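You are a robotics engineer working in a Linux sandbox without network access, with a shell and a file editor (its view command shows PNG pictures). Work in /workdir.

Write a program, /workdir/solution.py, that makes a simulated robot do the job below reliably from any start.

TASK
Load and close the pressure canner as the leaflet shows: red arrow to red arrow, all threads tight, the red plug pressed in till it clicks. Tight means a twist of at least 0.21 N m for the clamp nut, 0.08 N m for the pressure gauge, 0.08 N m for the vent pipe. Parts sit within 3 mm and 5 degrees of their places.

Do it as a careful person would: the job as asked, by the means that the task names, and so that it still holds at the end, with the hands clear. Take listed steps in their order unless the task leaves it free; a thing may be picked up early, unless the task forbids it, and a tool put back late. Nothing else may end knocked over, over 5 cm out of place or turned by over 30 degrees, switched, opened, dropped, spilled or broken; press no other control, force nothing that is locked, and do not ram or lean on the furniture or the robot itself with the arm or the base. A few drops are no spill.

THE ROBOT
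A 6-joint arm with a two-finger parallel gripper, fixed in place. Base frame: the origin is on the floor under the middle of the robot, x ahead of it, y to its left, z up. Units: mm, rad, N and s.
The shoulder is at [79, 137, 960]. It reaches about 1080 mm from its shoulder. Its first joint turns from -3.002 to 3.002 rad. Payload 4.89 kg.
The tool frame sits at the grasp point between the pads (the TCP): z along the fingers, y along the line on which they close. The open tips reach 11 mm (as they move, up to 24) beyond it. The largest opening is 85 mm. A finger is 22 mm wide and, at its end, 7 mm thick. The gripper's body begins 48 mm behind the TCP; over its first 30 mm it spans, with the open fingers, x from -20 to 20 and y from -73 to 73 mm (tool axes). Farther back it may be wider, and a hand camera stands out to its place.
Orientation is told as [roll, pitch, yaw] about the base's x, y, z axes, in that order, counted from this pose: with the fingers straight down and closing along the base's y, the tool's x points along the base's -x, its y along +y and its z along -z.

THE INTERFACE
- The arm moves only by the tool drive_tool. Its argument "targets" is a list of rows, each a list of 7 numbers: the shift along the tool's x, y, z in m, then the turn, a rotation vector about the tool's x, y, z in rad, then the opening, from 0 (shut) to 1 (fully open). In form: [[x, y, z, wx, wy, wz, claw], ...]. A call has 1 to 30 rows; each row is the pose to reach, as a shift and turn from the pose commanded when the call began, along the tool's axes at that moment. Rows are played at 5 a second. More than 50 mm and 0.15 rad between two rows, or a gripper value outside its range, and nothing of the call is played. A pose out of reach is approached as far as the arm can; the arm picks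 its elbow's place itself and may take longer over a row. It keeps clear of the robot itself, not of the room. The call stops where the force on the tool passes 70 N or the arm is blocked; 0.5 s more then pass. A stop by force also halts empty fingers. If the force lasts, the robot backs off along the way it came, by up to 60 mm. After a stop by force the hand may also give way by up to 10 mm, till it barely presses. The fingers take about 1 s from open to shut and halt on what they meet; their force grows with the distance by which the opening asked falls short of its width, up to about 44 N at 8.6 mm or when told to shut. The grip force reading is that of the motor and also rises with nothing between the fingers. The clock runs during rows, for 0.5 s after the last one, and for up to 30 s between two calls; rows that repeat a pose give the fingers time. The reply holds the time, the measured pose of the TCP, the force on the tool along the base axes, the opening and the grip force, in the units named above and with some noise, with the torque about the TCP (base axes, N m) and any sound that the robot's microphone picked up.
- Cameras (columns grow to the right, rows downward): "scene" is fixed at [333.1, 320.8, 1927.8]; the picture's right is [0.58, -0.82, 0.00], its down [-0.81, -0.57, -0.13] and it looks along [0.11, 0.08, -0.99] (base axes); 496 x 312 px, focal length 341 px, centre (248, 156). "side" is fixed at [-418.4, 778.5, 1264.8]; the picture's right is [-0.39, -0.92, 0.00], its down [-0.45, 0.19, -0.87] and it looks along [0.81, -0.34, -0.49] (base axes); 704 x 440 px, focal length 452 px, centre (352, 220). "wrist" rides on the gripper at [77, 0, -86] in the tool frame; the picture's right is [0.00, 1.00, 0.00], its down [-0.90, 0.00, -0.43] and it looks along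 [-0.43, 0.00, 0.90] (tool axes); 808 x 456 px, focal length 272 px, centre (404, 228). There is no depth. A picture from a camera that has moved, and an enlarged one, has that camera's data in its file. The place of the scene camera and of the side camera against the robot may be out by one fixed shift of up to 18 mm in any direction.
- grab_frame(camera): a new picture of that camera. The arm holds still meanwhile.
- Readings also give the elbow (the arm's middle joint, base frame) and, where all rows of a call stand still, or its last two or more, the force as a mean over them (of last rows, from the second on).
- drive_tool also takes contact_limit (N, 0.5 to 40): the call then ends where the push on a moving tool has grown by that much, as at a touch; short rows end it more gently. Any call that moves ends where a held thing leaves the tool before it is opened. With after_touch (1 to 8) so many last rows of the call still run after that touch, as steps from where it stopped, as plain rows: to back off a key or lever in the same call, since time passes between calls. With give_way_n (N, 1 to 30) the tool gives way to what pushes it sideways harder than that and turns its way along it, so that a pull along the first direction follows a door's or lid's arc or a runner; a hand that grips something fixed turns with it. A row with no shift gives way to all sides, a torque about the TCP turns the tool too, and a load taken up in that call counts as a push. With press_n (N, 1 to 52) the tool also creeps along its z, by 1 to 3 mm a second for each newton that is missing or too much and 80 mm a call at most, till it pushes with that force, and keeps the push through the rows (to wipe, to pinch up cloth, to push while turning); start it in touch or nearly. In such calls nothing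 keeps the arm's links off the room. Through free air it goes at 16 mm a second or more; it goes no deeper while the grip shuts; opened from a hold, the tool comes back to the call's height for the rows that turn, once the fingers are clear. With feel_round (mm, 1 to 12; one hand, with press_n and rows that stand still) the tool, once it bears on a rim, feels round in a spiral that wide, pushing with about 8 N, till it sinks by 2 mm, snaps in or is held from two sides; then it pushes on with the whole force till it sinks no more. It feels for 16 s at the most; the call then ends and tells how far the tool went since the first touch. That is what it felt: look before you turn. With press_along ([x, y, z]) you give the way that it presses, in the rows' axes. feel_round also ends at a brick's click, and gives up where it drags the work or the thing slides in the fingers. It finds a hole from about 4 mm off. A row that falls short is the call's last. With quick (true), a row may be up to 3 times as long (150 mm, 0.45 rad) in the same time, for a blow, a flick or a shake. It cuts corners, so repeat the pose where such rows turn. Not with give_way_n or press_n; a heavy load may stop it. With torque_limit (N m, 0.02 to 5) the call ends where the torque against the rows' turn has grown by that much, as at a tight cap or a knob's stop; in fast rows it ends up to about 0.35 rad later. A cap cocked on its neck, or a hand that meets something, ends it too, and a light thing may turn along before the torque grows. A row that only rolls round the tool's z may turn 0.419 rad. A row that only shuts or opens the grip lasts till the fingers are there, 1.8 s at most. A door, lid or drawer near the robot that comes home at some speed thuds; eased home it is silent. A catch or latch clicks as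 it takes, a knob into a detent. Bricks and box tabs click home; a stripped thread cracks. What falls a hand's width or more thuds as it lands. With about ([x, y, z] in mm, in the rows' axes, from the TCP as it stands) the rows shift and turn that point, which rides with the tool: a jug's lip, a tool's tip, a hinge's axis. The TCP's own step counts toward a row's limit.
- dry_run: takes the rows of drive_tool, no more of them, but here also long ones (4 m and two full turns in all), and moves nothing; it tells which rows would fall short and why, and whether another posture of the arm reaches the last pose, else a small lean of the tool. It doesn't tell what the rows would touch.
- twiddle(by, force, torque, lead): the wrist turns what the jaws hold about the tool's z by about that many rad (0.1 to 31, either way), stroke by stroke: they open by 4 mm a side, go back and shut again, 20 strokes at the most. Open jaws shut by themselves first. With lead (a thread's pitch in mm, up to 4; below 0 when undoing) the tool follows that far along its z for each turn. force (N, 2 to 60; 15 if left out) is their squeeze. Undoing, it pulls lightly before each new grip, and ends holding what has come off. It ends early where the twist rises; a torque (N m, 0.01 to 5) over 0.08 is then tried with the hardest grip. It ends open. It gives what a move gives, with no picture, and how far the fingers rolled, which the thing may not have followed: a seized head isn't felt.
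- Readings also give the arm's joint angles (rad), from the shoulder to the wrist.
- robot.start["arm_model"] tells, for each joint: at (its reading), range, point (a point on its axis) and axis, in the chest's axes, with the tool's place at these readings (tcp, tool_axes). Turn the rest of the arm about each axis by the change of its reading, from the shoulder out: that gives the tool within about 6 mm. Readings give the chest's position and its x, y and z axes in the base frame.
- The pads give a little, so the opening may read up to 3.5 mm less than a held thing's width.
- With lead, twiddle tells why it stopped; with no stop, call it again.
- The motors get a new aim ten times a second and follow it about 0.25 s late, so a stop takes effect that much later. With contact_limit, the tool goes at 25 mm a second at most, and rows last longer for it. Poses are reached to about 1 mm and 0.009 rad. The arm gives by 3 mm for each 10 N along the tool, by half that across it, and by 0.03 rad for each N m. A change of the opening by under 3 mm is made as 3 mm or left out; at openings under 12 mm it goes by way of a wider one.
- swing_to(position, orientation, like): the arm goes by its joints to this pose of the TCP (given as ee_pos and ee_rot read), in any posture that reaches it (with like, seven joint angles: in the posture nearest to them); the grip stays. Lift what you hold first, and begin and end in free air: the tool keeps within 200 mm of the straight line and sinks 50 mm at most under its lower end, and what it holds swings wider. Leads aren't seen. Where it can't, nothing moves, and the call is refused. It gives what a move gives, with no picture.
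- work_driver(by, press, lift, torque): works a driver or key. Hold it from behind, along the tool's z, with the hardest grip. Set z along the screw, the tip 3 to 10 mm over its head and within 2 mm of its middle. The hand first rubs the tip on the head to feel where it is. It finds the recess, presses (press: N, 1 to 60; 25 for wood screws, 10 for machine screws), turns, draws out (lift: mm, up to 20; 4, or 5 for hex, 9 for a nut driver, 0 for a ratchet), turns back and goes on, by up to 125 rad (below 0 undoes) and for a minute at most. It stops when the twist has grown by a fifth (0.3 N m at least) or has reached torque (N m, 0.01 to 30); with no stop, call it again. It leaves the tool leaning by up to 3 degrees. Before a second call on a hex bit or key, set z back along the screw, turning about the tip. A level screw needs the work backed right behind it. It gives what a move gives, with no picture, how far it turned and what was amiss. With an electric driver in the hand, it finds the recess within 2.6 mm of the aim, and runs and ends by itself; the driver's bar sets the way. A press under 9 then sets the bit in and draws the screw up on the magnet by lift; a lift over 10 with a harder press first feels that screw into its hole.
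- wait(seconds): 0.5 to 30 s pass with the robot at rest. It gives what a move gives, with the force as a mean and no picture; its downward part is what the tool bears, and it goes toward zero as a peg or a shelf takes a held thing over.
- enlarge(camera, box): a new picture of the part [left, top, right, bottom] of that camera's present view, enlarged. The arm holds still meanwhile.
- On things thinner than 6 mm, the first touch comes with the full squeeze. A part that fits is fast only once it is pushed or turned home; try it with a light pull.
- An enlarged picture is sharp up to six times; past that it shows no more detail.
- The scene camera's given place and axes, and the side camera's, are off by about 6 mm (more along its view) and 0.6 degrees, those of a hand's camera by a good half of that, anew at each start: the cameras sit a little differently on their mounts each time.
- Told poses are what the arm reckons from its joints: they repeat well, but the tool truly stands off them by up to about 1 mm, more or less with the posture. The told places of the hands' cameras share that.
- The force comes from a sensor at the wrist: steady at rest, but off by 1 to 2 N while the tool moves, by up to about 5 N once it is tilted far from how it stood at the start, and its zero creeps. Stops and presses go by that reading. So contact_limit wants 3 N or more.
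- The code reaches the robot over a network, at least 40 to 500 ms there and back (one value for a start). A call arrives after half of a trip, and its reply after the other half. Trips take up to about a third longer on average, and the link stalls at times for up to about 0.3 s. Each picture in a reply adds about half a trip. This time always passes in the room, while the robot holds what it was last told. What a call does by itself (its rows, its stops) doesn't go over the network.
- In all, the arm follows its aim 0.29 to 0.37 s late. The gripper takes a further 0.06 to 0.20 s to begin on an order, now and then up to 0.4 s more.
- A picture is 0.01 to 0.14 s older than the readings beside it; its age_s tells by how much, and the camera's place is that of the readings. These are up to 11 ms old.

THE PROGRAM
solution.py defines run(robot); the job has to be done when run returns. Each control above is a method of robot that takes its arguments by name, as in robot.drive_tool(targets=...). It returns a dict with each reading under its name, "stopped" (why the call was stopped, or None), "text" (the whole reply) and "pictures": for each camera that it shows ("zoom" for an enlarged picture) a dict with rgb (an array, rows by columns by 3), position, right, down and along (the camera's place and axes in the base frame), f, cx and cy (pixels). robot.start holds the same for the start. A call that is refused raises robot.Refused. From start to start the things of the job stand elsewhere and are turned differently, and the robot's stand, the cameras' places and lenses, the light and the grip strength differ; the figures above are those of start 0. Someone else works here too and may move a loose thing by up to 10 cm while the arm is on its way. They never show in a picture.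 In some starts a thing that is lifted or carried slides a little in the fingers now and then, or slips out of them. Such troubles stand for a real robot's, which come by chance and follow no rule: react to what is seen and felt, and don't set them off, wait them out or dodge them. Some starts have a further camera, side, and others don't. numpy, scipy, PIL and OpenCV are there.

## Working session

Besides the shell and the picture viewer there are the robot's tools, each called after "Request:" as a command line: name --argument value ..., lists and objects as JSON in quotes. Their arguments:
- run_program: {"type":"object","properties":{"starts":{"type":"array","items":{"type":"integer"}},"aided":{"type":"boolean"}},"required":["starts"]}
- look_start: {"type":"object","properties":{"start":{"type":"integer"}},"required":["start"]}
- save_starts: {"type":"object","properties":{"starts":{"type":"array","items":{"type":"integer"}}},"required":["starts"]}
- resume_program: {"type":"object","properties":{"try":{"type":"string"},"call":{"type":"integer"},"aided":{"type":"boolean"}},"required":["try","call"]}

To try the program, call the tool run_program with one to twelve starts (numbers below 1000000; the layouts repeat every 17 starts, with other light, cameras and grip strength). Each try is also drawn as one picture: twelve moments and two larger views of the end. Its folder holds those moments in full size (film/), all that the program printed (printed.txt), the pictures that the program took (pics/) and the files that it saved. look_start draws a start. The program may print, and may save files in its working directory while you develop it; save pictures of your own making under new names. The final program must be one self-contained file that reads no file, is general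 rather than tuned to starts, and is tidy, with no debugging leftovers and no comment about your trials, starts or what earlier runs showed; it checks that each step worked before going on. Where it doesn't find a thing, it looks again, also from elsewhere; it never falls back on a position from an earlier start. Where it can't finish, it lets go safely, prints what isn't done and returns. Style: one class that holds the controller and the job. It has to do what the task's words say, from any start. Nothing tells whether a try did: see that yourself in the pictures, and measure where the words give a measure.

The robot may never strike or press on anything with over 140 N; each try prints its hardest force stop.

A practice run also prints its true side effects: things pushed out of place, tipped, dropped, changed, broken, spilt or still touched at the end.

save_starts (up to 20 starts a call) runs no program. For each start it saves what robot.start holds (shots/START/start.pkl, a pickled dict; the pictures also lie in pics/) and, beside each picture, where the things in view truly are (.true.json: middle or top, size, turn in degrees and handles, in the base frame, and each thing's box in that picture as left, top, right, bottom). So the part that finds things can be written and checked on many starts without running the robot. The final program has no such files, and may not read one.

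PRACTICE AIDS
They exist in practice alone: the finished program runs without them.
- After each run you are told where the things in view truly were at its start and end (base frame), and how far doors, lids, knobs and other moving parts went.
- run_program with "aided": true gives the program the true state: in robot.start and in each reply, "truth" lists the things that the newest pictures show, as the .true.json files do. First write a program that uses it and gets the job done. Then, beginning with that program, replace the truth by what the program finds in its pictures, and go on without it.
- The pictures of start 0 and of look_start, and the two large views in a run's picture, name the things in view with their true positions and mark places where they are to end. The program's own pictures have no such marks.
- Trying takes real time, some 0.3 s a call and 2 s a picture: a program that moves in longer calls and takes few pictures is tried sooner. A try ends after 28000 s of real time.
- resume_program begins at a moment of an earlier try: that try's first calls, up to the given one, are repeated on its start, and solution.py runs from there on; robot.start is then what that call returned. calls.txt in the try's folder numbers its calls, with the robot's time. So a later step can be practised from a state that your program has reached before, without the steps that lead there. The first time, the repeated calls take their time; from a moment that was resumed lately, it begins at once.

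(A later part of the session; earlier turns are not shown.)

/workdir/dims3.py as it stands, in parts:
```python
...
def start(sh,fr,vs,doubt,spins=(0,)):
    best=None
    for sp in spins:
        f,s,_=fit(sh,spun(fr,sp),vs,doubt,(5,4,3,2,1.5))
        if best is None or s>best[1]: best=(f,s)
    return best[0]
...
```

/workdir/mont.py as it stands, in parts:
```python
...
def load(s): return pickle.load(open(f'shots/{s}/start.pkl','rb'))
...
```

```bash
cd /workdir && cat src/a_geometry.py src/b_shapes.py src/c_parts.py
```

```text
UP = np.array([0.0, 0.0, 1.0])
TOOL_DOWN = np.diag([-1.0, 1.0, -1.0])


# ---------------------------------------------------------------- geometry

def unit(v):
    v = np.asarray(v, float)
    return v / np.maximum(np.linalg.norm(v, axis=-1, keepdims=True), 1e-9)


def dot(a, b):
    return np.sum(a * b, axis=-1)


def wrap(angle, period=2 * np.pi):
    return (angle + period / 2) % period - period / 2


def polar(radius, angle, z=0.0):
    return np.stack(np.broadcast_arrays(radius * np.cos(angle), radius * np.sin(angle), z), -1)


def turn(vector):
    return Rotation.from_rotvec(vector).as_matrix()


def turn_of(axes):
    return Rotation.from_matrix(axes).as_rotvec()


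def turn_between(a, b):
    """The shortest turn that takes the direction a to b."""
    normal = np.cross(a, b)
    return turn(unit(normal) * np.arctan2(np.linalg.norm(normal), a @ b))


def pose(position=(0, 0, 0), axes=np.eye(3)):
    frame = np.eye(4)
    frame[:3, :3], frame[:3, 3] = axes, position
    return frame


def inverse(frame):
    return pose(-frame[:3, 3] @ frame[:3, :3], frame[:3, :3].T)


def apply(frame, points):
    return np.asarray(points, float) @ frame[:3, :3].T + frame[:3, 3]


def shifted(frame, shift):
    return pose(frame[:3, 3] + shift, frame[:3, :3])


def spun(frame, angle):
    return frame @ pose(axes=turn(angle * UP))


def tilt_of(frame):
    return np.arccos(np.clip(frame[2, 2], -1, 1))


def yaw_of(frame):
    return np.arctan2(frame[1, 0], frame[0, 0])


def gap(a, b):
    """The level distance between two frames."""
    return np.linalg.norm(a[:2, 3] - b[:2, 3])


def ramp(x, low, high):
    return np.clip((x - low) / (high - low), 0, 1)


# ---------------------------------------------------------------- shapes of the parts
# A shape is a set of tables in the part's own frame (origin under its middle, z up):
#   edges   point, tangent, the normals of the two faces that meet there, radius of rounding
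#   skin    point, normal, colour class
#   blocks  upright cylinders (x, y, bottom, top, radius) that hide things and stand in the way

TABLE, LIGHT, DARK, RED, BRASS, WOOD, STEEL = range(7)


def table(*columns):
    """Columns side by side; single values and single vectors are repeated in every row."""
    columns = [np.atleast_2d(np.asarray(c, float)) for c in columns]
    rows = max(len(c) for c in columns)
    return np.hstack([np.broadcast_to(c, (rows, c.shape[1])) for c in columns])


def angles(count):
    return (np.arange(count) + 0.5) * 2 * np.pi / count


def circle(radius, z, at=(0, 0, 0), where=None):
    """A circle drawn on an upward face."""
    a = angles(int(np.clip(radius * 2, 12, 96))) if where is None else where
    return {"edges": table(polar(radius, a, z) + at, polar(1, a + np.pi / 2), UP, UP, 0)}


def lines(*corners, normals=(UP, UP), count=5):
    """Straight edges from corner to corner."""
    corners, along = np.array(corners, float), (np.arange(count)[:, None] + 0.5) / count
    return {"edges": np.vstack([table(a + along * (b - a), unit(b - a), *normals, 0)
                                for a, b in zip(corners, corners[1:])])}


def paint(colour, radius, z, at=(0, 0, 0), count=12, normal=UP):
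    """A ring of points of one colour on a level face."""
    return {"skin": table(polar(radius, angles(count), z) + at, normal, colour)}


def drum(radius, bottom, top, colour=None, at=(0, 0, 0), rounding=(0, 0), lobes=0.0):
    """An upright cylinder with rounded ends, or with ten lobes of the given height."""
    a = angles(60 if lobes else int(np.clip(radius * 2, 12, 96)))
    reach = radius + lobes * np.cos(10 * a)
    tangent = unit(polar(reach, a + np.pi / 2) - polar(10 * lobes * np.sin(10 * a), a))
    out = np.cross(tangent, UP)
    edges = [table(polar(reach - r, a, z - side * r) + at, tangent, out, side * UP, r)
             for z, side, r in ((bottom, -1, rounding[0]), (top, 1, rounding[1]))]
    levels = np.linspace(bottom + rounding[0], top - rounding[1], 7)[1:-1]
    if not lobes:
        edges += [table(polar(0, 0, levels) + at, UP, polar(1, q), polar(1, q + np.pi / 2), radius) for q in angles(4)]
    shape = {"edges": np.vstack(edges), **block(radius - lobes, bottom + rounding[0], top - rounding[1], at)}
    if colour is not None:
        a = angles(12)
        shape["skin"] = np.vstack([table(polar(radius, a, z) + at, polar(1, a), colour) for z in levels[[0, -1]]])
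    return shape


def prism(corners, bottom, top, colour):
    """An upright prism over a polygon whose corners run anticlockwise."""
    corners = np.array(corners, float)
    sides = np.roll(corners, -1, 0) - corners
    outs = unit(np.cross(sides, UP))
    pieces = []
    for k, (a, side, out) in enumerate(zip(corners, sides, outs)):
        count = int(np.clip(np.linalg.norm(side) / 8, 4, 16))
        pieces += [lines(a + z * UP, a + side + z * UP, normals=(out, face), count=count)
                   for z, face in ((bottom, -UP), (top, UP))]
        pieces.append(lines(a + bottom * UP, a + top * UP, normals=(out, outs[k - 1])))
        pieces += [{"skin": table(a + side * s + UP * (bottom + h * (top - bottom)), out, colour)}
                   for s in (0.3, 0.7) for h in (0.25, 0.75)]
    return join(*pieces)


def hexagon(flats, bottom, top):
    return join(prism(polar(flats / np.sqrt(3), angles(6)), bottom, top, BRASS), block(flats / 2, bottom, top))


def block(radius, bottom, top, at=(0, 0, 0)):
    return {"blocks": table(at[0], at[1], bottom, top, radius)}


def arrow(tip, base, half, z):
    corners = np.array([[0, tip, z], [-half, base, z], [half, base, z]])
    inner = 0.5 * corners + 0.5 * corners.mean(0)
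    return join(lines(*corners, corners[0]), {"skin": table(np.tile(inner, (3, 1)), UP, RED)})


def join(*pieces):
    return {key: np.vstack([np.empty((0, width))] + [p[key] for p in pieces if key in p])
            for key, width in (("edges", 13), ("skin", 7), ("blocks", 5))}


STUDS = polar(118.5, angles(4))
RINGS = polar(51.9, angles(4))
BOSSES = dict(zip(("gauge", "pipe", "plug"), polar(63.8, np.radians([90, -30, 210]))))
POT_RIM, POT_FLOOR, STUD_TOP, LID_SEAT = 105.0, 6.2, 131.0, 97.8
RACK_PLATE, LUG_TOP, BOSS_TOP, STEM = 5.0, 17.7, 33.6, 8.0


def pot_shape():
    rim = angles(96)
    rim = rim[(abs(wrap(rim - np.pi / 4, np.pi / 2)) > 0.14) & (abs(wrap(rim + np.pi / 2)) > 0.19)]
    tab = [(-15.8, -108, 103.5), (-15.8, -128.7, 103.5), (15.8, -128.7, 103.5), (15.8, -108, 103.5)]
    handles = [(side * x, y, 0) for side in (-1, 1) for x, y in ((112, -28), (126, -20), (126, 0), (126, 20), (112, 28))]
    return join(circle(106, POT_RIM, where=rim), circle(95.1, POT_RIM), lines(*tab), arrow(-109.4, -128.7, 12, 103.5),
                paint(LIGHT, 100.5, POT_RIM, count=24), block(105, 0, POT_RIM - 0.5), block(18, 95, 103, (0, -116, 0)),
                *[join(drum(3.3, POT_RIM, STUD_TOP, at=at), block(14, 88, 103, at)) for at in STUDS],
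                *[block(13, 62, 84, at) for at in handles])


def lid_shape():
    lugs = [join(drum(14.6, 7.8, LUG_TOP, at=at), circle(6.2, LUG_TOP, at), paint(LIGHT, 10.5, LUG_TOP, at, 4))
            for at in STUDS]
    bosses = [join(drum(12, 24, BOSS_TOP, at=at), circle(6, BOSS_TOP, at)) for at in BOSSES.values()]
    return join(drum(104.6, 6.2, 17.6), *lugs, *bosses, drum(19.5, 33, 53, rounding=(2.6, 2.6)),
                arrow(-80.5, -62.8, 10.9, 24), paint(LIGHT, 92, 21), paint(DARK, 10, 53))


def rack_shape():
    square = angles(4) + np.pi / 4
    spots = np.vstack([at + polar(14, square) for at in RINGS] + [polar(59.9, square), polar(75.9, square)])
    return join(circle(89, RACK_PLATE), drum(10.7, 68, 88, rounding=(2.3, 2.3)), block(88, 0, RACK_PLATE),
                *[circle(3.8, RACK_PLATE, at) for at in spots], *[circle(31.4, 19, at, angles(24)) for at in RINGS],
                {"skin": table(spots + RACK_PLATE * UP, UP, DARK)}, paint(DARK, 4, 88, count=6),
                *[paint(LIGHT, 14, RACK_PLATE, at, 4) for at in RINGS], paint(LIGHT, 85, RACK_PLATE))


def holder_shape():
    spots = [(x, y, 20) for x in (-14, 14) for y in np.linspace(-88, 88, 9)]
    return join(prism([(22.5, -95, 0), (22.5, 95, 0), (-22.5, 95, 0), (-22.5, -95, 0)], 0, 20, STEEL),
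                {"skin": table(spots * 2, UP, WOOD)}, *[circle(5.3, 20, (0, y, 0)) for y in (-65, 0, 65)])


# keys:   a colour that gives the part away, a point amid that colour, and the least and greatest radius of the patch
# period: the turn about its axis after which the part looks the same (0: round)
# rests:  the tilts (degrees) at which it can lie
# grip:   the height and width of the place where the fingers take it, and the lowest height their tips may reach
PARTS = {
    "pot": dict(shape=pot_shape(), keys=[(RED, (0, -122, 103.5), 2.5, 9)], period=360, rests=[0], count=1),
    "lid": dict(shape=lid_shape(), keys=[(RED, (0, -69, 24), 2.5, 9)], period=360, rests=[0], count=1,
                grip=(43, 39, 33)),
    "rack": dict(shape=rack_shape(), keys=[(DARK, (0, 0, 80), 7, 17)], period=90, rests=[0], count=1,
                 grip=(78, 21.5, 65)),
    "jar": dict(shape=join(circle(19.2, 70), drum(24.4, 56.2, 70, BRASS, rounding=(0, 1.8)),
                           drum(26.6, 0, 53.3, rounding=(3, 4)), paint(LIGHT, 12, 70), paint(BRASS, 21.5, 70),
                           {"skin": drum(26.6, -2, 60, RED)["skin"]}),
                keys=[(LIGHT, (0, 0, 70), 10, 27), (RED, (0, 0, 28), 7, 30)], period=0, rests=[0, 90], count=4,
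                grip=(63, 49, 54)),
    "holder": dict(shape=holder_shape(), keys=[(WOOD, (0, 0, 15), 14, 32)], period=180, rests=[0], count=1),
    "gauge": dict(shape=join(drum(22.1, 21.8, 42, STEEL, rounding=(1, 2.7)), circle(19.9, 42), hexagon(18.2, STEM, 21.8),
                             drum(4.6, 0, STEM), paint(LIGHT, 8, 42), paint(LIGHT, 15, 42)),
                  keys=[(LIGHT, (0, 0, 42), 6, 25), (BRASS, (0, 0, 13), 3.5, 13)], period=60, rests=[0, 53, 180], count=1,
                  grip=(32, 44.5, 20)),
    "pipe": dict(shape=join(drum(4.5, 0, STEM, BRASS), hexagon(20.6, STEM, 21.8),
                            drum(3.9, 21.8, 44, BRASS, rounding=(0, 2)), paint(BRASS, 7, 21.8, count=6)),
                 keys=[(BRASS, (0, 0, 15), 6, 15)], period=60, rests=[90, 65, 0], count=1, grip=(15, 23, 9.5)),
    "nut": dict(shape=join(drum(14.8, 5, 17, DARK, lobes=0.6), circle(5, 17), drum(11, 0, 5), paint(DARK, 10, 17),
                           paint(DARK, 8, 0, normal=-UP)),
                keys=[(DARK, (0, 0, 12), 7, 20)], period=36, rests=[0, 180, 90], count=4, grip=(11, 30.5, 3.5)),
    "weight": dict(shape=join(drum(15.7, 18.5, 26, DARK, rounding=(0, 1.5)), drum(15.5, 0, 18.5, STEEL),
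                              paint(DARK, 5, 26), paint(DARK, 12, 26)),
                   keys=[(DARK, (0, 0, 24), 3, 20)], period=0, rests=[0, 90, 180], count=1, grip=(15, 31.5, 6)),
    "plug": dict(shape=join(drum(10.4, STEM, 21, RED, rounding=(1.4, 2.4)), drum(4.5, 0, STEM, RED), paint(RED, 5, 21),
                            paint(RED, 7.5, STEM, normal=-UP)),
                 keys=[(RED, (0, 0, 15), 5.5, 14)], period=0, rests=[0, 55, 90, 180], count=1, grip=(14.5, 21, 10)),
}
```

```bash
cd /workdir && cat src/d_vision.py src/e_detect.py
```

```text
# ---------------------------------------------------------------- pictures
# A view is a picture with its camera: "rgb", "frame" (x right, y down, z along the line of sight),
# "f", "centre", and "free", which is false where the hand or its load hides the scene.

def project(view, points):
    """Pixels and depths of points."""
    local = (points - view["frame"][:3, 3]) @ view["frame"][:3, :3]
    depth = np.maximum(local[..., 2], 1.0)
    return view["centre"] + view["f"] * local[..., :2] / depth[..., None], depth


def on_level(view, pixels, z):
    """Where the rays through the pixels meet the level z."""
    slope = (np.asarray(pixels, float) - view["centre"]) / view["f"]
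    rays = np.concatenate([slope, np.ones_like(slope[..., :1])], -1) @ view["frame"][:3, :3].T
    eye = view["frame"][:3, 3]
    return eye + rays * (z - eye[2]) / np.minimum(rays[..., 2:], -0.05)


def sample(image, pixels):
    """The image's values at an array of pixels (rows by columns by 2); zero outside the image."""
    return cv2.remap(image, pixels.astype(np.float32), None, cv2.INTER_LINEAR)


def in_sight(view, points):
    return sample(view["free"], project(view, points)[0][None])[0] > 0.99


def unhidden(blocks, points, eye):
    """Which points have no block between them and the eye."""
    ray = (eye - points)[:, None]
    start = points[:, None, :2] - blocks[:, :2]
    rise = np.where(abs(ray[..., 2]) < 1e-6, 1e-6, ray[..., 2])
    ends = np.stack([blocks[:, 2] + 0.3 - points[:, 2:], blocks[:, 3] - 0.3 - points[:, 2:]]) / rise
    first, last = np.clip(ends.min(0), 0, 1), np.clip(ends.max(0), 0, 1)
    nearest = np.clip(-dot(start, ray[..., :2]) / (dot(ray[..., :2], ray[..., :2]) + 1e-9), first, last)
    miss = np.linalg.norm(start + nearest[..., None] * ray[..., :2], axis=-1)
    return ~np.any((last > first) & (miss < blocks[:, 4] - 0.4), axis=1)


def outline(shape, frame, view):
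    """The points and tangents of a shape's edges that show in a view, and which of its edges they are."""
    eye = apply(inverse(frame), view["frame"][:3, 3])
    core, tangent, one, other, radius = np.split(shape["edges"], [3, 6, 9, 12], axis=1)
    sharp, points = radius[:, 0] == 0, core
    for _ in range(3):
        sight = unit(eye - points)
        a, b = dot(one, sight), dot(other, sight)
        points = core + radius * unit(abs(b)[:, None] * one + abs(a)[:, None] * other)
    shown = np.where(sharp, np.maximum(a, b) > 0.08, a * b < 0) & unhidden(shape["blocks"], points, eye)
    points = apply(frame, points)
    shown &= in_sight(view, points)
    return points[shown], tangent[shown] @ frame[:3, :3].T, shown


def find_edges(view, points, tangents, reach):
    """Looks across each expected edge for the picture's edge, at most reach mm away.

    Gives how far off it lies (mm), how clear it is (0 to 1) and the direction in space in which that counts."""
    pixels, depth = project(view, points)
    along = unit(project(view, points + 0.1 * tangents)[0] - pixels)
    across = along[:, ::-1] * [1, -1]
    scale = view["f"] / depth
    step = max(0.6, reach * np.median(scale) / 9)
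    offsets = np.arange(-11, 12)
    blur = round(0.6 * step, 1)
    if blur not in view["blurred"]:
        view["blurred"][blur] = cv2.GaussianBlur(np.sqrt(view["rgb"].astype(np.float32) + 8), (0, 0), blur)
    grid = pixels[:, None] + step * offsets[:, None] * across[:, None]
    profile = sum(sample(view["blurred"][blur], grid + k * (step + 0.6) * along[:, None]) for k in (-1, 0, 1)) / 3
    change = np.linalg.norm(profile[:, 2:] - profile[:, :-2], axis=-1)
    change *= sample(view["free"], grid[:, 2:]) * sample(view["free"], grid[:, :-2]) > 0.99
    left, middle, right = change[:, :-2], change[:, 1:-1], change[:, 2:]
    clear = middle / (middle + 1.0) * (middle >= left) * (middle > right) * (left * right > 0)
    best = np.argmax(clear * np.exp(-0.5 * (offsets[2:-2] / 7) ** 2), axis=1)
    left, middle, right, clear = (x[np.arange(len(best)), best] for x in (left, middle, right, clear))
    offset = offsets[2:-2][best] + np.clip(0.5 * (right - left) / (2 * middle - left - right + 1e-6), -0.5, 0.5)
    lean = dot(across, pixels - view["centre"]) / view["f"]
    direction = np.column_stack([across, -lean]) @ view["frame"][:3, :3].T
    return offset * step / scale, ramp(clear, 0.15, 0.6), direction


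def fit(shape, frame, views, doubt, reaches=(5, 3, 2, 1.2, 0.8), axes=np.eye(3), mount_doubt=1e-6):
    """Moves a shape till its edges lie on those of the views.

    doubt: how far the given frame may be out, along and about the axes (mm, rad). With mount_doubt the views'
    cameras are corrected too, all by one shift and turn. Gives the frame, the share of the edges that were
    found in place, and the cameras' correction."""
    middle = shape["edges"][:, :3].mean(0)
    stiffness = 1 / np.concatenate([doubt, np.broadcast_to(mount_doubt, 6)]) ** 2
    total, mount, support = np.zeros(12), np.eye(4), 0.0
    for reach in reaches:
        rows, misses, weights, grains = [], [], [], []
        centre = apply(frame, middle)
        for view in views:
            view = dict(view, frame=view["frame"] @ mount)
            points, tangents, _ = outline(shape, frame, view)
            if len(points) < 8:
                continue
            miss, weight, way = find_edges(view, points, tangents, reach)
            eye, camera = view["frame"][:3, 3], view["frame"][:3, :3]
            rows.append(np.hstack([way @ axes, np.cross(points - centre, way) @ axes,
                                   -way @ camera, -np.cross(points - eye, way) @ camera]))
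            misses.append(miss)
            weights.append(weight)
            grains.append(project(view, points)[1] / view["f"])
        if not rows:
            return frame, 0.0, mount
        rows, misses, weights, grains = (np.concatenate(x) for x in (rows, misses, weights, grains))
        noise = np.maximum(0.3 * reach, 0.6 * grains)
        change = np.zeros(12)
        for _ in range(5):
            trust = weights / (1 + ((misses - rows @ change) / noise) ** 2) ** 2 / (1.5 * noise) ** 2
            change = np.linalg.solve(rows.T @ (trust[:, None] * rows) + np.diag(stiffness),
                                     rows.T @ (trust * misses) - stiffness * total)
        total += change
        rotation = turn(axes @ change[3:6])
        frame = pose(centre + axes @ change[:3] - rotation @ centre, rotation) @ frame
        mount = mount @ pose(change[6:9], turn(change[9:]))
        support = np.mean(weights * (abs(misses - rows @ change) < 0.3 + grains))
    return frame, support, mount


def colour_classes(rgb, table_colour):
    """For each pixel, how well it fits each colour class. The table's blue serves as the white balance."""
    image = cv2.GaussianBlur(rgb.astype(np.float32), (0, 0), 0.7) * np.float32([0.46, 0.62, 0.74] / table_colour)
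    red, green, blue = cv2.split(image)
    bright = (red + green + blue) / 3
    warm, ruddy = (red - blue) / (red + blue + 0.03), (red - green) / (red + green + 0.03)
    plain = ramp(warm, 0.26, 0.16)
    grey = plain * ramp(warm, -0.17, -0.09)
    yellow = ramp(ruddy, 0.36, 0.26)
    return np.stack([ramp(warm, -0.07, -0.15) * ramp(bright, 0.13, 0.25),
                     grey * ramp(bright, 0.45, 0.62),
                     np.maximum(grey * ramp(bright, 0.66, 0.5), plain * ramp(bright, 0.3, 0.2)),
                     ramp(ruddy, 0.14, 0.26) * ramp(green - blue, 0.16 * red + 0.06, 0.08 * red + 0.03),
                     yellow * ramp(warm, 0.17, 0.3),
                     yellow * ramp(warm, 0.1, 0.18) * ramp(warm, 0.62, 0.48) * ramp(ruddy, 0.0, 0.04),
                     ramp(warm, 0.5, 0.3)])


def table_colour_of(rgb):
    """The median colour of the blue table top."""
    pixels = rgb.reshape(-1, 3)[::7].astype(float)
    blue = pixels[(pixels[:, 2] > 1.15 * pixels[:, 0] + 5) & (pixels[:, 1] > pixels[:, 0])]
    return np.median(blue if len(blue) > 100 else pixels, axis=0) + 1


def table_region(classes):
    """The part of a picture that the table top spans, with whatever stands on it."""
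    blue = cv2.morphologyEx(np.uint8(classes[TABLE] > 0.7), cv2.MORPH_OPEN, np.ones((9, 9)))
    _, labels, stats, _ = cv2.connectedComponentsWithStats(blue)
    areas = stats[:, cv2.CC_STAT_AREA] * (np.arange(len(stats)) > 0)
    points = cv2.findNonZero(np.uint8(areas > max(0.05 * areas.max(), 1))[labels])
    region = np.zeros_like(blue)
    if points is not None:
        cv2.fillConvexPoly(region, cv2.convexHull(points), 1)
    return region


def patches(view, colour, level, least, most):
    """Pixels amid patches of a colour whose inscribed radius (mm, at that level) lies between least and most."""
    mask = cv2.morphologyEx(np.uint8(view["classes"][colour] * view["free"] > 0.5), cv2.MORPH_CLOSE, np.ones((3, 3)))
    count, labels, stats, _ = cv2.connectedComponentsWithStats(1 - mask)
    grain = (view["frame"][2, 3] - level) / view["f"]
    mask |= np.uint8(stats[:, cv2.CC_STAT_AREA] * grain ** 2 < 200)[labels]
    depth = cv2.distanceTransform(mask, cv2.DIST_L2, 5)
    rows, columns = np.nonzero((depth >= cv2.dilate(depth, np.ones((5, 5))) - 0.3) & (depth > 1.5) & (view["region"] > 0))
    pixels = np.column_stack([columns, rows])
    points = on_level(view, pixels, level)
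    radii = depth[rows, columns] * project(view, points)[1] / view["f"]
    kept = []
    for k in np.argsort(-radii):
        if least < radii[k] < most and all(np.linalg.norm(points[k] - points[j]) > max(9, least) for j in kept):
            kept.append(k)
    return pixels[kept]


def colour_match(shape, frame, view):
    """How well a shape's colours, and the bare table round it, match the view; with the best nearby frame."""
    eye = apply(inverse(frame), view["frame"][:3, 3])
    points, normals, colours = np.split(shape["skin"], [3, 6], axis=1)
    facing = dot(unit(eye - points), normals)
    shown = (facing > 0.15) & unhidden(shape["blocks"], points, eye)
    pixels, depth = project(view, apply(frame, points[shown]))
    if len(pixels) < 6:
        return 0.0, frame
    grain = depth.mean() / view["f"]
    rim = project(view, apply(frame, hull_points(shape)))[0]
    ways = polar(1, angles(16))[:, :2]
    around = rim[np.argmax(rim @ ways.T, axis=0)] + ways * (3.5 / grain + 1)
    steps = np.linspace(-6, 6, 7)
    shifts = np.stack(np.meshgrid(steps, steps), -1).reshape(-1, 2) / grain

    def look_up(places):
        places = np.rint(shifts[:, None] + places).astype(int)
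        height, width = view["free"].shape
        row, column = np.clip(places[..., 1], 0, height - 1), np.clip(places[..., 0], 0, width - 1)
        return row, column, view["free"][row, column] * (row == places[..., 1]) * (column == places[..., 0])

    row, column, free = look_up(pixels)
    colours = colours[shown, 0].astype(int)
    weight = facing[shown] * np.where(colours == STEEL, 0.2, 1.0)
    inside = (view["classes"][colours, row, column] * free + 0.3 * (1 - free)) @ weight / weight.sum()
    row, column, free = look_up(around)
    outside = np.mean(np.maximum(view["classes"][TABLE, row, column], 0.7 * view["classes"][WOOD, row, column]) * free, 1)
    score = inside ** 2 * (0.25 + 0.75 * outside) - 1e-3 * np.linalg.norm(shifts, axis=1) * grain
    best = np.argmax(score)
    ends = on_level(view, [pixels.mean(0), pixels.mean(0) + shifts[best]], apply(frame, points[shown])[:, 2].mean())
    return score[best], shifted(frame, ends[1] - ends[0])


def hull_points(shape):
    """Points that span a shape."""
    if "hull" not in shape:
        rims = [polar(radius, angles(12), z) + (x, y, 0) for x, y, *levels, radius in shape["blocks"] for z in levels]
        points = np.vstack([shape["edges"][:, :3], *rims])
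        shape["hull"] = points[ConvexHull(points).vertices]
    return shape["hull"]


def resting_frames(kind):
    """The ways in which a part can lie at the origin."""
    part = PARTS[kind]
    if "frames" not in part:
        part["frames"] = []
        for tilt in np.radians(part["rests"]):
            if 0.1 < tilt < 3:
                headings = angles(16)
            else:
                headings = np.radians(np.arange(0, part["period"], 6) if part["period"] > 60 else [0])
            for heading in headings:
                axes = turn(heading * UP) @ turn([0, tilt, 0])
                part["frames"].append(pose(-np.min(hull_points(part["shape"]) @ axes[2]) * UP, axes))
    return part["frames"]


def doubt_at_rest(kind, frame, level=3.0, height=1.0):
    """How far the frame of a part that lies on the table may be out."""
    if kind in ("pot", "lid", "rack", "holder") or abs(frame[2, 2]) > 0.99:
        return [level, level, height, 1e-4, 1e-4, 0.15]
    return [level, level, height + 1, 0.12, 0.12, 0.2]


def fit_spun(kind, frame, views, doubt, reaches):
    """fit(), also trying other turns about the axis for a part with lobes or corners."""
    period = np.radians(PARTS[kind]["period"])
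    spins = np.arange(3) * period / 3 if 0 < period < 1.1 else [0]
    return max((fit(PARTS[kind]["shape"], spun(frame, spin), views, doubt, reaches)[:2] for spin in spins),
               key=lambda result: result[1])


def detect(view, kinds, table_z, within=None):
    """The parts of these kinds that lie on the table in a view: (score, kind, frame), the best first.

    within: a point and a distance to which the search is confined."""
    found = []
    for kind in kinds:
        part, guesses = PARTS[kind], []
        for colour, key, least, most in part["keys"]:
            for pixel in patches(view, colour, table_z + key[2], least, most):
                if within and np.linalg.norm(on_level(view, pixel, table_z + key[2])[:2] - within[0][:2]) > within[1]:
                    continue
                best = {}
                for frame in resting_frames(kind):
                    anchor = apply(frame, key)
                    frame = shifted(frame, on_level(view, pixel, table_z + anchor[2]) - anchor)
                    rest = round(np.degrees(tilt_of(frame)))
                    best[rest] = max(best.get(rest, (0.0, frame)), colour_match(part["shape"], frame, view),
                                     key=lambda match: match[0])
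                guesses += [(score * (1 if rest == part["rests"][0] else 0.85), frame)
                            for rest, (score, frame) in best.items() if score > 0.25]
        for score, frame in sorted(guesses, key=lambda guess: -guess[0])[:3 * part["count"] + 4]:
            frame, support = fit_spun(kind, frame, [view], doubt_at_rest(kind, frame), (6, 4, 2.5, 1.5))
            found.append((score * support, kind, frame))
    return sorted(found, key=lambda item: -item[0])
```

```bash
cd /workdir && cat motion.py load.py t_det.py truths.py m.py
```

```text
import numpy as np
import cv2
from scipy.spatial.transform import Rotation

UP = np.array([0.0, 0.0, 1.0])
TOOL_DOWN = np.diag([-1.0, 1.0, -1.0])
def unit(v):
    return np.asarray(v, float) / np.linalg.norm(v)
def wrap(angle, period=2 * np.pi):
    return (angle + period / 2) % period - period / 2
def turn(vector):
    return Rotation.from_rotvec(vector).as_matrix()
def turn_of(matrix):
    return Rotation.from_matrix(matrix).as_rotvec()
def pose(position=(0, 0, 0), axes=np.eye(3)):
    frame = np.eye(4)
    frame[:3, :3], frame[:3, 3] = axes, position
    return frame
def apply(frame, points):
    return np.asarray(points, float) @ frame[:3, :3].T + frame[:3, 3]
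def shifted(frame, shift):
    return pose(frame[:3, 3] + shift, frame[:3, :3])
def polar(radius, angle, z=0.0):
    return np.array([radius * np.cos(angle), radius * np.sin(angle), z])
class Base:
    def __init__(self, robot):
        self.robot = robot
        self.reply = robot.start
        self.aim = self.tool()
        self.opening = 85.0
        model = robot.start["arm_model"]
        points, axes = np.array(model["point"]), np.array(model["axis"])
        self.hub = points[0] + robot.start["chest position"]
        self.arm_length = np.linalg.norm(np.cross(points[3] - points[1], axes[1])) + np.linalg.norm(np.cross(points[4] - points[3], axes[1]))
        self.side_offset = (model["tcp"] - points[0]) @ axes[1]
        self.wrist_offset = abs((points[6] - points[5]) @ axes[5])
        self.hand_length = (model["tcp"] - points[5]) @ axes[6]
    def tool(self):
        return pose(self.reply["ee_pos"], Rotation.from_euler("xyz", self.reply["ee_rot"]).as_matrix() @ TOOL_DOWN)
    def wrist(self, position, along):
        centre = position - self.hand_length * along - self.hub
        heading = np.arctan2(centre[1], centre[0]) - np.arcsin(min(1, self.side_offset / np.hypot(*centre[:2])))
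        side = polar(1, heading + np.pi / 2)
        outward = unit(np.cross(along, side))
        slack = self.arm_length - np.linalg.norm(centre - self.side_offset * side - self.wrist_offset * outward)
        return np.column_stack([-outward, np.cross(along, -outward), along]), slack
    def posture(self, frame):
        axes, slack = self.wrist(frame[:3, 3], frame[:3, 2])
        return np.arctan2(frame[:3, 0] @ axes[:, 1], frame[:3, 0] @ axes[:, 0]), slack
    def rolled(self, position, along, roll):
        return pose(position, self.wrist(position, along)[0] @ turn(roll * UP))
    def move(self, goal, step=45, astep=0.12, quick=False):
        a, b = self.aim, goal
        ra, rb = self.posture(a)[0], self.posture(b)[0]
        at = lambda t: self.rolled(a[:3, 3] + t * (b[:3, 3] - a[:3, 3]), unit(a[:3, 2] + t * (b[:3, 2] - a[:3, 2])), ra + t * (rb - ra))
        fine = [at(t) for t in np.linspace(0, 1, 9)]
        ang = 8 * max(np.linalg.norm(turn_of(p[:3, :3].T @ q[:3, :3])) for p, q in zip(fine, fine[1:]))
        n = int(np.ceil(max(np.linalg.norm(b[:3, 3] - a[:3, 3]) / step, ang / astep, 1)))
        path = [at(k / n) for k in range(1, n + 1)]
        while path:
            rows = []
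            for p in path[:29]:
                d = np.linalg.inv(self.aim) @ p
                w = turn_of(d[:3, :3])
                if np.linalg.norm(w) > 2.6: break
                rows.append([*(d[:3, 3] / 1000), *w, self.opening / 85]); last = p
            path = path[len(rows):]
            self.reply = self.robot.drive_tool(targets=rows + rows[-1:], quick=quick)
            self.aim = last
            if self.reply["stopped"]:
                print('STOP', self.reply["stopped"]); self.aim = self.tool(); return
import numpy as np, cv2, pickle, glob, time, os
from scipy.spatial import ConvexHull
from scipy.spatial.transform import Rotation
np.set_printoptions(precision=2,suppress=True,linewidth=170)
for _f in sorted(glob.glob('/workdir/src/*.py')):
    if not os.path.basename(_f).startswith('0'): exec(compile(open(_f).read(),_f,'exec'))
def draw(v,shape,fr,im=None,col=(255,0,255)):
    im=v['rgb'][:,:,::-1].copy() if im is None else im; X,T=outline(shape,fr,v)[:2]
    for u in project(v,X)[0]: cv2.circle(im,(int(u[0]*16),int(u[1]*16)),14,col,-1,cv2.LINE_AA,4)
    return im
NAMES=dict(pot='canner pot',lid='canner lid',rack='jar rack',jar='small relish jar',holder='fittings holder',gauge='pressure gauge',pipe='vent pipe',nut='clamp nut',weight='regulator weight',plug='safety plug')
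MID=dict(pot=(0,-11.5,65),lid=(0,0,26),rack=(0,0,44),jar=(0,0,35),holder=(0,0,10),gauge=(0,0,21),pipe=(0,0,22),nut=(0,0,8.5),weight=(0,0,13),plug=(0,0,10.5))
from load import *
import sys
M,_=pickle.load(open('cal.pkl','rb'))
def mk(p,mount,tc):
    fr=pose(p['position'],np.column_stack([p['right'],p['down'],p['along']])); u,_,vt=np.linalg.svd(fr[:3,:3]); fr[:3,:3]=u@vt
    free=np.ones((456,808),np.float32)
    for poly in ([(318,278),(285,282),(235,362),(100,375),(45,456),(345,456),(290,400),(318,340)],): 
        cv2.fillPoly(free,[np.array(poly)],0); cv2.fillPoly(free,[np.array([(820-x,y) for x,y in poly])],0)
    free[425:]=0
    v=dict(rgb=p['rgb'],frame=fr@mount,f=p['f'],centre=np.array([p['cx'],p['cy']])-0.5,free=free,blurred={})
    v['classes']=colour_classes(p['rgb'],tc); v['region']=table_region(v['classes']); return v
if __name__=='__main__':
  for s in (0,10,11,14):
    pics,truth=pickle.load(open(f'runs/007_start{s}/data.pkl','rb')); tc=np.median([table_colour_of(pics[f's{k}']['rgb']) for k in range(6)],0)
    good={};bad={}; t0=time.time(); ims=[]
    for k in range(6):
        v=mk(pics[f's{k}'],M[s],tc); 
        pal=np.array([(200,120,40),(255,255,255),(90,0,90),(0,0,255),(0,200,255),(0,90,60),(0,0,0)],float)
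        ims.append(np.clip(np.einsum('khw,kc->hwc',v['classes'],pal),0,255).astype(np.uint8)[::-1,::-1])
        for sc,kind,fr in detect(v,PARTS,734.5):
            c=apply(fr,MID[kind]); ts=[t for t in truth if t['name']==NAMES[kind]]; t=min(ts,key=lambda t:np.linalg.norm(c-t['centre'])); e=np.linalg.norm(c-t['centre'])
            if e<(14 if t['centre'][2]==768 else 8) and abs(np.degrees(tilt_of(fr))-t['tilt'])<20: key=(kind,tuple(t['centre'])); good[key]=max(good.get(key,0),round(float(sc),2))
            else:
                o=min(truth,key=lambda t:np.linalg.norm(c-t['centre'])); bad.setdefault(kind,[]).append((round(float(sc),2),k,int(np.degrees(tilt_of(fr))),o['name'].split()[-1],int(np.linalg.norm(c-o['centre']))))
    print(s,tc,round(time.time()-t0,1))
    for kind in PARTS: print('  ',kind,[v for k,v in good.items() if k[0]==kind],sorted(bad.get(kind,[]))[::-1][:3])
    cv2.imwrite(f'v/cls{s}.png',np.hstack([ims[1],ims[5]]))
import json,glob
def truth(s):
    d={}
    for f in sorted(glob.glob(f'shots/{s}/pics/*.true.json')):
        for t in json.load(open(f))['things']:
            d[(t['name'],tuple(t['centre']))]=t
    return list(d.values())
if __name__=='__main__':
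  names=set()
  for s in range(17):
    for t in truth(s): names.add(t['name'])
  for n in sorted(names):
    print(n)
    for s in range(17):
        print('  ',s,[(t['centre'],t['yaw'],t['tilt']) + ((t['size'],t['foot_top_z']) if n not in('clamp nut','small relish jar') else ()) for t in truth(s) if t['name']==n])
import cv2,sys,numpy as np
# usage: m.py out cols scale files...
out,cols,sc=sys.argv[1],int(sys.argv[2]),float(sys.argv[3])
ims=[cv2.imread(f) for f in sys.argv[4:]]
h=max(i.shape[0] for i in ims); w=max(i.shape[1] for i in ims)
o=[]
for i,f in zip(ims,sys.argv[4:]):
    c=np.zeros((h,w,3),np.uint8); c[:i.shape[0],:i.shape[1]]=i
    c=cv2.resize(c,None,fx=sc,fy=sc,interpolation=cv2.INTER_AREA if sc<1 else cv2.INTER_CUBIC)
    cv2.putText(c,f.split('/')[-1][:-4],(3,14),0,0.5,(0,255,255),1); o.append(c)
while len(o)%cols: o.append(o[0]*0)
cv2.imwrite(out,np.vstack([np.hstack(o[k:k+cols]) for k in range(0,len(o),cols)]))
```

```bash
cd /workdir && cat solution.py; ls runs runs/007_start0 runs/007_start0/pics | head -80; python -c "
import pickle
s=pickle.load(open('shots/0/start.pkl','rb')); print(s.keys()); print(s['arm_model']); print(s['text'])"
```

```text
import numpy as np
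import cv2
from scipy.spatial.transform import Rotation

UP = np.array([0.0, 0.0, 1.0])
TOOL_DOWN = np.diag([-1.0, 1.0, -1.0])
def unit(v):
    return np.asarray(v, float) / np.linalg.norm(v)
def wrap(angle, period=2 * np.pi):
    return (angle + period / 2) % period - period / 2
def turn(vector):
    return Rotation.from_rotvec(vector).as_matrix()
def turn_of(matrix):
    return Rotation.from_matrix(matrix).as_rotvec()
def pose(position=(0, 0, 0), axes=np.eye(3)):
    frame = np.eye(4)
    frame[:3, :3], frame[:3, 3] = axes, position
    return frame
def apply(frame, points):
    return np.asarray(points, float) @ frame[:3, :3].T + frame[:3, 3]
def shifted(frame, shift):
    return pose(frame[:3, 3] + shift, frame[:3, :3])
def polar(radius, angle, z=0.0):
    return np.array([radius * np.cos(angle), radius * np.sin(angle), z])
class Base:
    def __init__(self, robot):
        self.robot = robot
        self.reply = robot.start
        self.aim = self.tool()
        self.opening = 85.0
        model = robot.start["arm_model"]
        points, axes = np.array(model["point"]), np.array(model["axis"])
        self.hub = points[0] + robot.start["chest position"]
        self.arm_length = np.linalg.norm(np.cross(points[3] - points[1], axes[1])) + np.linalg.norm(np.cross(points[4] - points[3], axes[1]))
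        self.side_offset = (model["tcp"] - points[0]) @ axes[1]
        self.wrist_offset = abs((points[6] - points[5]) @ axes[5])
        self.hand_length = (model["tcp"] - points[5]) @ axes[6]
    def tool(self):
        return pose(self.reply["ee_pos"], Rotation.from_euler("xyz", self.reply["ee_rot"]).as_matrix() @ TOOL_DOWN)
    def wrist(self, position, along):
        centre = position - self.hand_length * along - self.hub
        heading = np.arctan2(centre[1], centre[0]) - np.arcsin(min(1, self.side_offset / np.hypot(*centre[:2])))
        side = polar(1, heading + np.pi / 2)
        outward = unit(np.cross(along, side))
        slack = self.arm_length - np.linalg.norm(centre - self.side_offset * side - self.wrist_offset * outward)
        return np.column_stack([-outward, np.cross(along, -outward), along]), slack
    def posture(self, frame):
        axes, slack = self.wrist(frame[:3, 3], frame[:3, 2])
        return np.arctan2(frame[:3, 0] @ axes[:, 1], frame[:3, 0] @ axes[:, 0]), slack
    def rolled(self, position, along, roll):
        return pose(position, self.wrist(position, along)[0] @ turn(roll * UP))
    def move(self, goal, step=45, astep=0.12, quick=False):
        a, b = self.aim, goal
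        ra, rb = self.posture(a)[0], self.posture(b)[0]
        at = lambda t: self.rolled(a[:3, 3] + t * (b[:3, 3] - a[:3, 3]), unit(a[:3, 2] + t * (b[:3, 2] - a[:3, 2])), ra + t * (rb - ra))
        fine = [at(t) for t in np.linspace(0, 1, 9)]
        ang = 8 * max(np.linalg.norm(turn_of(p[:3, :3].T @ q[:3, :3])) for p, q in zip(fine, fine[1:]))
        n = int(np.ceil(max(np.linalg.norm(b[:3, 3] - a[:3, 3]) / step, ang / astep, 1)))
        path = [at(k / n) for k in range(1, n + 1)]
        while path:
            rows = []
            for p in path[:29]:
                d = np.linalg.inv(self.aim) @ p
                w = turn_of(d[:3, :3])
                if np.linalg.norm(w) > 2.6: break
                rows.append([*(d[:3, 3] / 1000), *w, self.opening / 85]); last = p
            path = path[len(rows):]
            self.reply = self.robot.drive_tool(targets=rows + rows[-1:], quick=quick)
            self.aim = last
            if self.reply["stopped"]:
                print('STOP', self.reply["stopped"]); self.aim = self.tool(); return
import pickle,time
CAM=np.array([77,0,-86.]); T=735.
def run(robot):
    b=Base(robot); print(b.hub,b.arm_length,b.side_offset,b.wrist_offset,b.hand_length,b.posture(b.aim),robot.start['joint angles'])
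    truth={}; pics={}
    def keep(r):
        for t in r['truth']: truth[(t['name'],tuple(t['centre']))]=t
    keep(robot.start)
    def view(P,dist,off,roll=0,lean=0):
        P=np.array(P,float); out=unit([P[0]-60,P[1],0])
        for l in np.arange(lean,1.0,0.05):
            along=out*np.sin(l)-UP*np.cos(l); f=b.rolled(P,along,roll)
            for _ in range(3):
                f=b.rolled(P-f[:3,:3]@(CAM+dist*np.array([-np.sin(off),0,np.cos(off)])),along,roll)
            if b.posture(f)[1]>20: break
        hi=max(f[2,3],b.aim[2,3])
        b.move(f,step=90,astep=0.3,quick=True)
        e=np.linalg.inv(b.aim)@b.tool(); print(round(b.reply['time'],1),np.round(e[:3,3],1),np.round(turn_of(e[:3,:3]),3),round(l,2),np.round(b.posture(f),2),b.reply['joint angles'][6])
    def shot(name,P=None,half=None):
        if P is None: r=robot.grab_frame(camera='wrist'); p=r['pictures']['wrist']
        else:
            f=b.tool(); d=apply(np.linalg.inv(f),P)-CAM; z=d@[-0.4314,0,0.9022]
            u,v=404+272*d[1]/z,228+272*(d@[-0.9022,0,-0.4314])/z
            h=min(228,max(38,half*272/z)); w=h*808/456; u=np.clip(u,w,808-w); v=np.clip(v,h,456-h)
            r=robot.enlarge(camera='wrist',box=[int(u-w),int(v-h),int(u+w),int(v+h)]); p=r['pictures']['zoom']
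        keep(r); p=dict(p); p['tool']=b.tool(); p['width']=b.reply['width']; pics[name]=p
    for k,(rad,az) in enumerate(((560,5),(560,45),(560,85),(850,85),(850,50),(850,15))):
        view(polar(rad,np.radians(az),T)+[60,0,0],450,0.2); shot(f's{k}')
    get=lambda n:[np.array(t['centre']) for t in truth.values() if t['name']==n]
    pot=[t for t in truth.values() if t['name']=='canner pot'][0]
    pc=np.array([*pot['centre'][:2],T+105])+polar(11.9,np.radians(pot['yaw']+90))
    for k,(roll,lean) in enumerate(((-2.6,0),(-0.9,-0.1),(0,0.45),(0.9,-0.1),(2.6,0.3))):
        view(pc,290,0.25,roll,lean); shot(f'c{k}',pc,145)
    for n,d,h in (('clamp nut',250,40),('regulator weight',290,40),('canner lid',300,135),('jar rack',290,110),('safety plug',260,40),('small relish jar',260,60),('vent pipe',260,40),('pressure gauge',260,40)):
        g=get(n)
        if not g: continue
        view(g[0],d,0.25); shot(n.split()[-1],g[0],h)
        if n in('vent pipe','pressure gauge'):
            view(g[0],d-30,0.35,1.2); shot(n.split()[-1]+'2',g[0],h)
    pickle.dump((pics,list(truth.values())),open('data.pkl','wb'))
runs:
002_start0
003_start0
004_start0
005_start0
006_start0
007_start0
007_start10
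007_start11
007_start14

runs/007_start0:
calls.txt
data.pkl
film
film.png
pics
printed.txt
solution.py

runs/007_start0/pics:
000_scene.json
000_scene.png
000_side.json
000_side.png
000_wrist.json
000_wrist.png
002_wrist.json
002_wrist.png
004_wrist.json
004_wrist.png
007_wrist.json
007_wrist.png
009_wrist.json
009_wrist.png
011_wrist.json
011_wrist.png
014_wrist.json
014_wrist.png
017_zoom.json
017_zoom.png
020_zoom.json
020_zoom.png
022_zoom.json
022_zoom.png
024_zoom.json
024_zoom.png
027_zoom.json
027_zoom.png
030_zoom.json
030_zoom.png
033_zoom.json
033_zoom.png
035_zoom.json
035_zoom.png
037_zoom.json
037_zoom.png
040_zoom.json
040_zoom.png
042_zoom.json
042_zoom.png
044_zoom.json
044_zoom.png
047_zoom.json
047_zoom.png
049_zoom.json
049_zoom.png
051_zoom.json
051_zoom.png
dict_keys(['stopped', 'text', 'time', 'ee_pos', 'ee_rot', 'ft_force', 'moment', 'width', 'gripper_force', 'joint angles', 'elbow', 'chest position', 'chest axes', 'pictures', 'arm_model'])
{'at': [-0.13858, -0.02025, 0.0, 1.66452, 1.64515, 1.57184, -0.13893], 'range': [[-2.96706, 2.96706], [-1.65806, 1.95477], [0.0, 0.0], [0.03491, 2.86234], [-1.15192, 4.76475], [-2.96706, 2.96706], [-3.05433, 3.05433]], 'point': [[60.0, 0.0, 0.0], [79.1, 136.7, 0.0], [79.1, 136.7, 0.0], [52.5, 8.1, 424.9], [439.7, -45.9, 396.1], [457.2, 79.9, 396.1], [556.3, 66.0, 296.2]], 'axis': [[0.0, 0.0, 1.0], [0.1381, 0.9904, 0.0], [0.0, 0.0, 0.0], [0.1381, 0.9904, 0.0], [-0.1381, -0.9904, 0.0], [-0.9904, 0.1381, -0.0008], [0.0007, -0.0012, -1.0]], 'slides': [False, False, False, False, False, False, False], 'tcp': [556.4, 65.8, 154.1], 'tool_axes': [[-1.0, -0.0004, -0.0007], [-0.0004, 1.0, -0.0012], [0.0007, -0.0012, -1.0]]}
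time: 0.0
ee_pos: [556.4, 66.0, 1114.0]
ee_rot: [-0.002, 0.0, 0.0]
ft_force: [0.0, 0.0, 0.0]
moment: [0.0, 0.0, 0.0]
width: 85.2
gripper_force: 0.1
joint angles: [-0.138, -0.021, 0.0, 1.665, 1.646, 1.573, -0.14]
elbow: [52.0, 8.0, 1384.7]
chest position: [0.1, 0.1, 960.1]
chest axes: [[1.0, 0.0004, 0.0], [-0.0004, 1.0, 0.0], [0.0, 0.0, 1.0]]
```

View /workdir/start0/pics/000_scene.png

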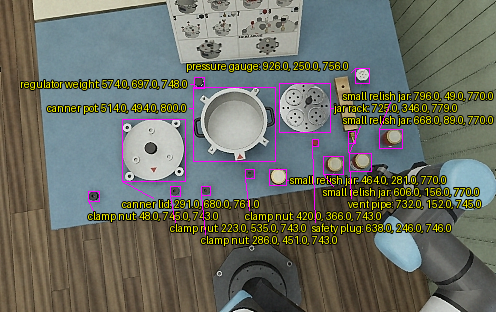

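```bash
cd /workdir && python m.py v/a.png 2 1 runs/007_start{0,10,11,14}/pics/011_wrist.png runs/007_start{0,10,11,14}/pics/014_wrist.png
```

```text
[ WARN:0@0.053] global loadsave.cpp:275 findDecoder imread_('runs/007_start10/pics/011_wrist.png'): can't open/read file: check file path/integrity
[ WARN:0@0.083] global loadsave.cpp:275 findDecoder imread_('runs/007_start14/pics/011_wrist.png'): can't open/read file: check file path/integrity
[ WARN:0@0.176] global loadsave.cpp:275 findDecoder imread_('runs/007_start14/pics/014_wrist.png'): can't open/read file: check file path/integrity
Traceback (most recent call last):
  File "/workdir/m.py", line 5, in <module>
    h=max(i.shape[0] for i in ims); w=max(i.shape[1] for i in ims)
  File "/workdir/m.py", line 5, in <genexpr>
    h=max(i.shape[0] for i in ims); w=max(i.shape[1] for i in ims)
          ^^^^^^^
AttributeError: 'NoneType' object has no attribute 'shape'
```

View /workdir/v/a.png

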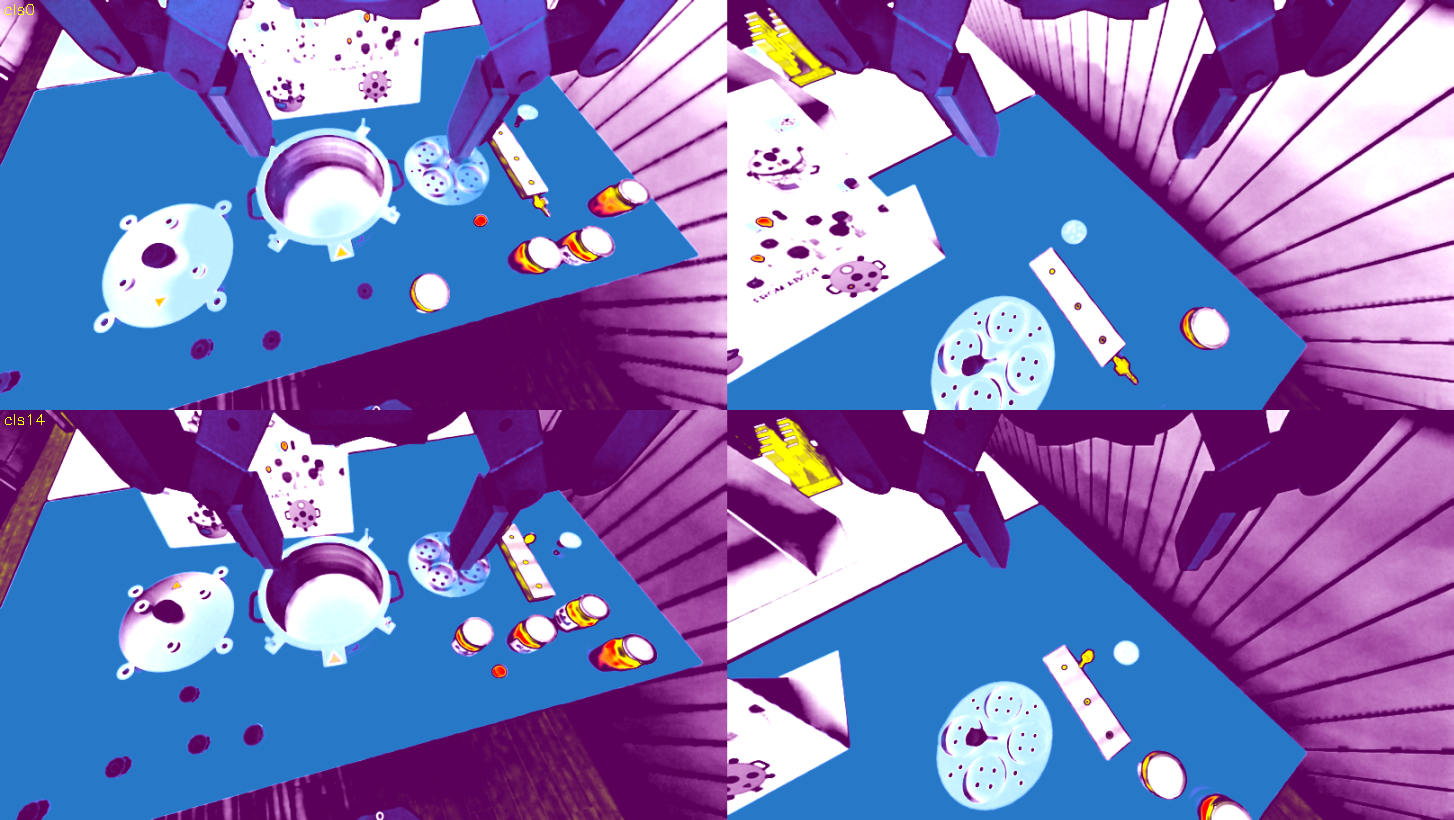

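```bash
cd /workdir && python -c "
import pickle,cv2,numpy as np
rows=[]
for s in (0,10,11,14):
    pics,truth=pickle.load(open(f'runs/007_start{s}/data.pkl','rb'))
    rows.append(np.hstack([pics[k]['rgb'][::-1,::-1,::-1] for k in ('s1','s5')]))
cv2.imwrite('v/a.png',np.vstack(rows))"
```

```text
(no output)
```

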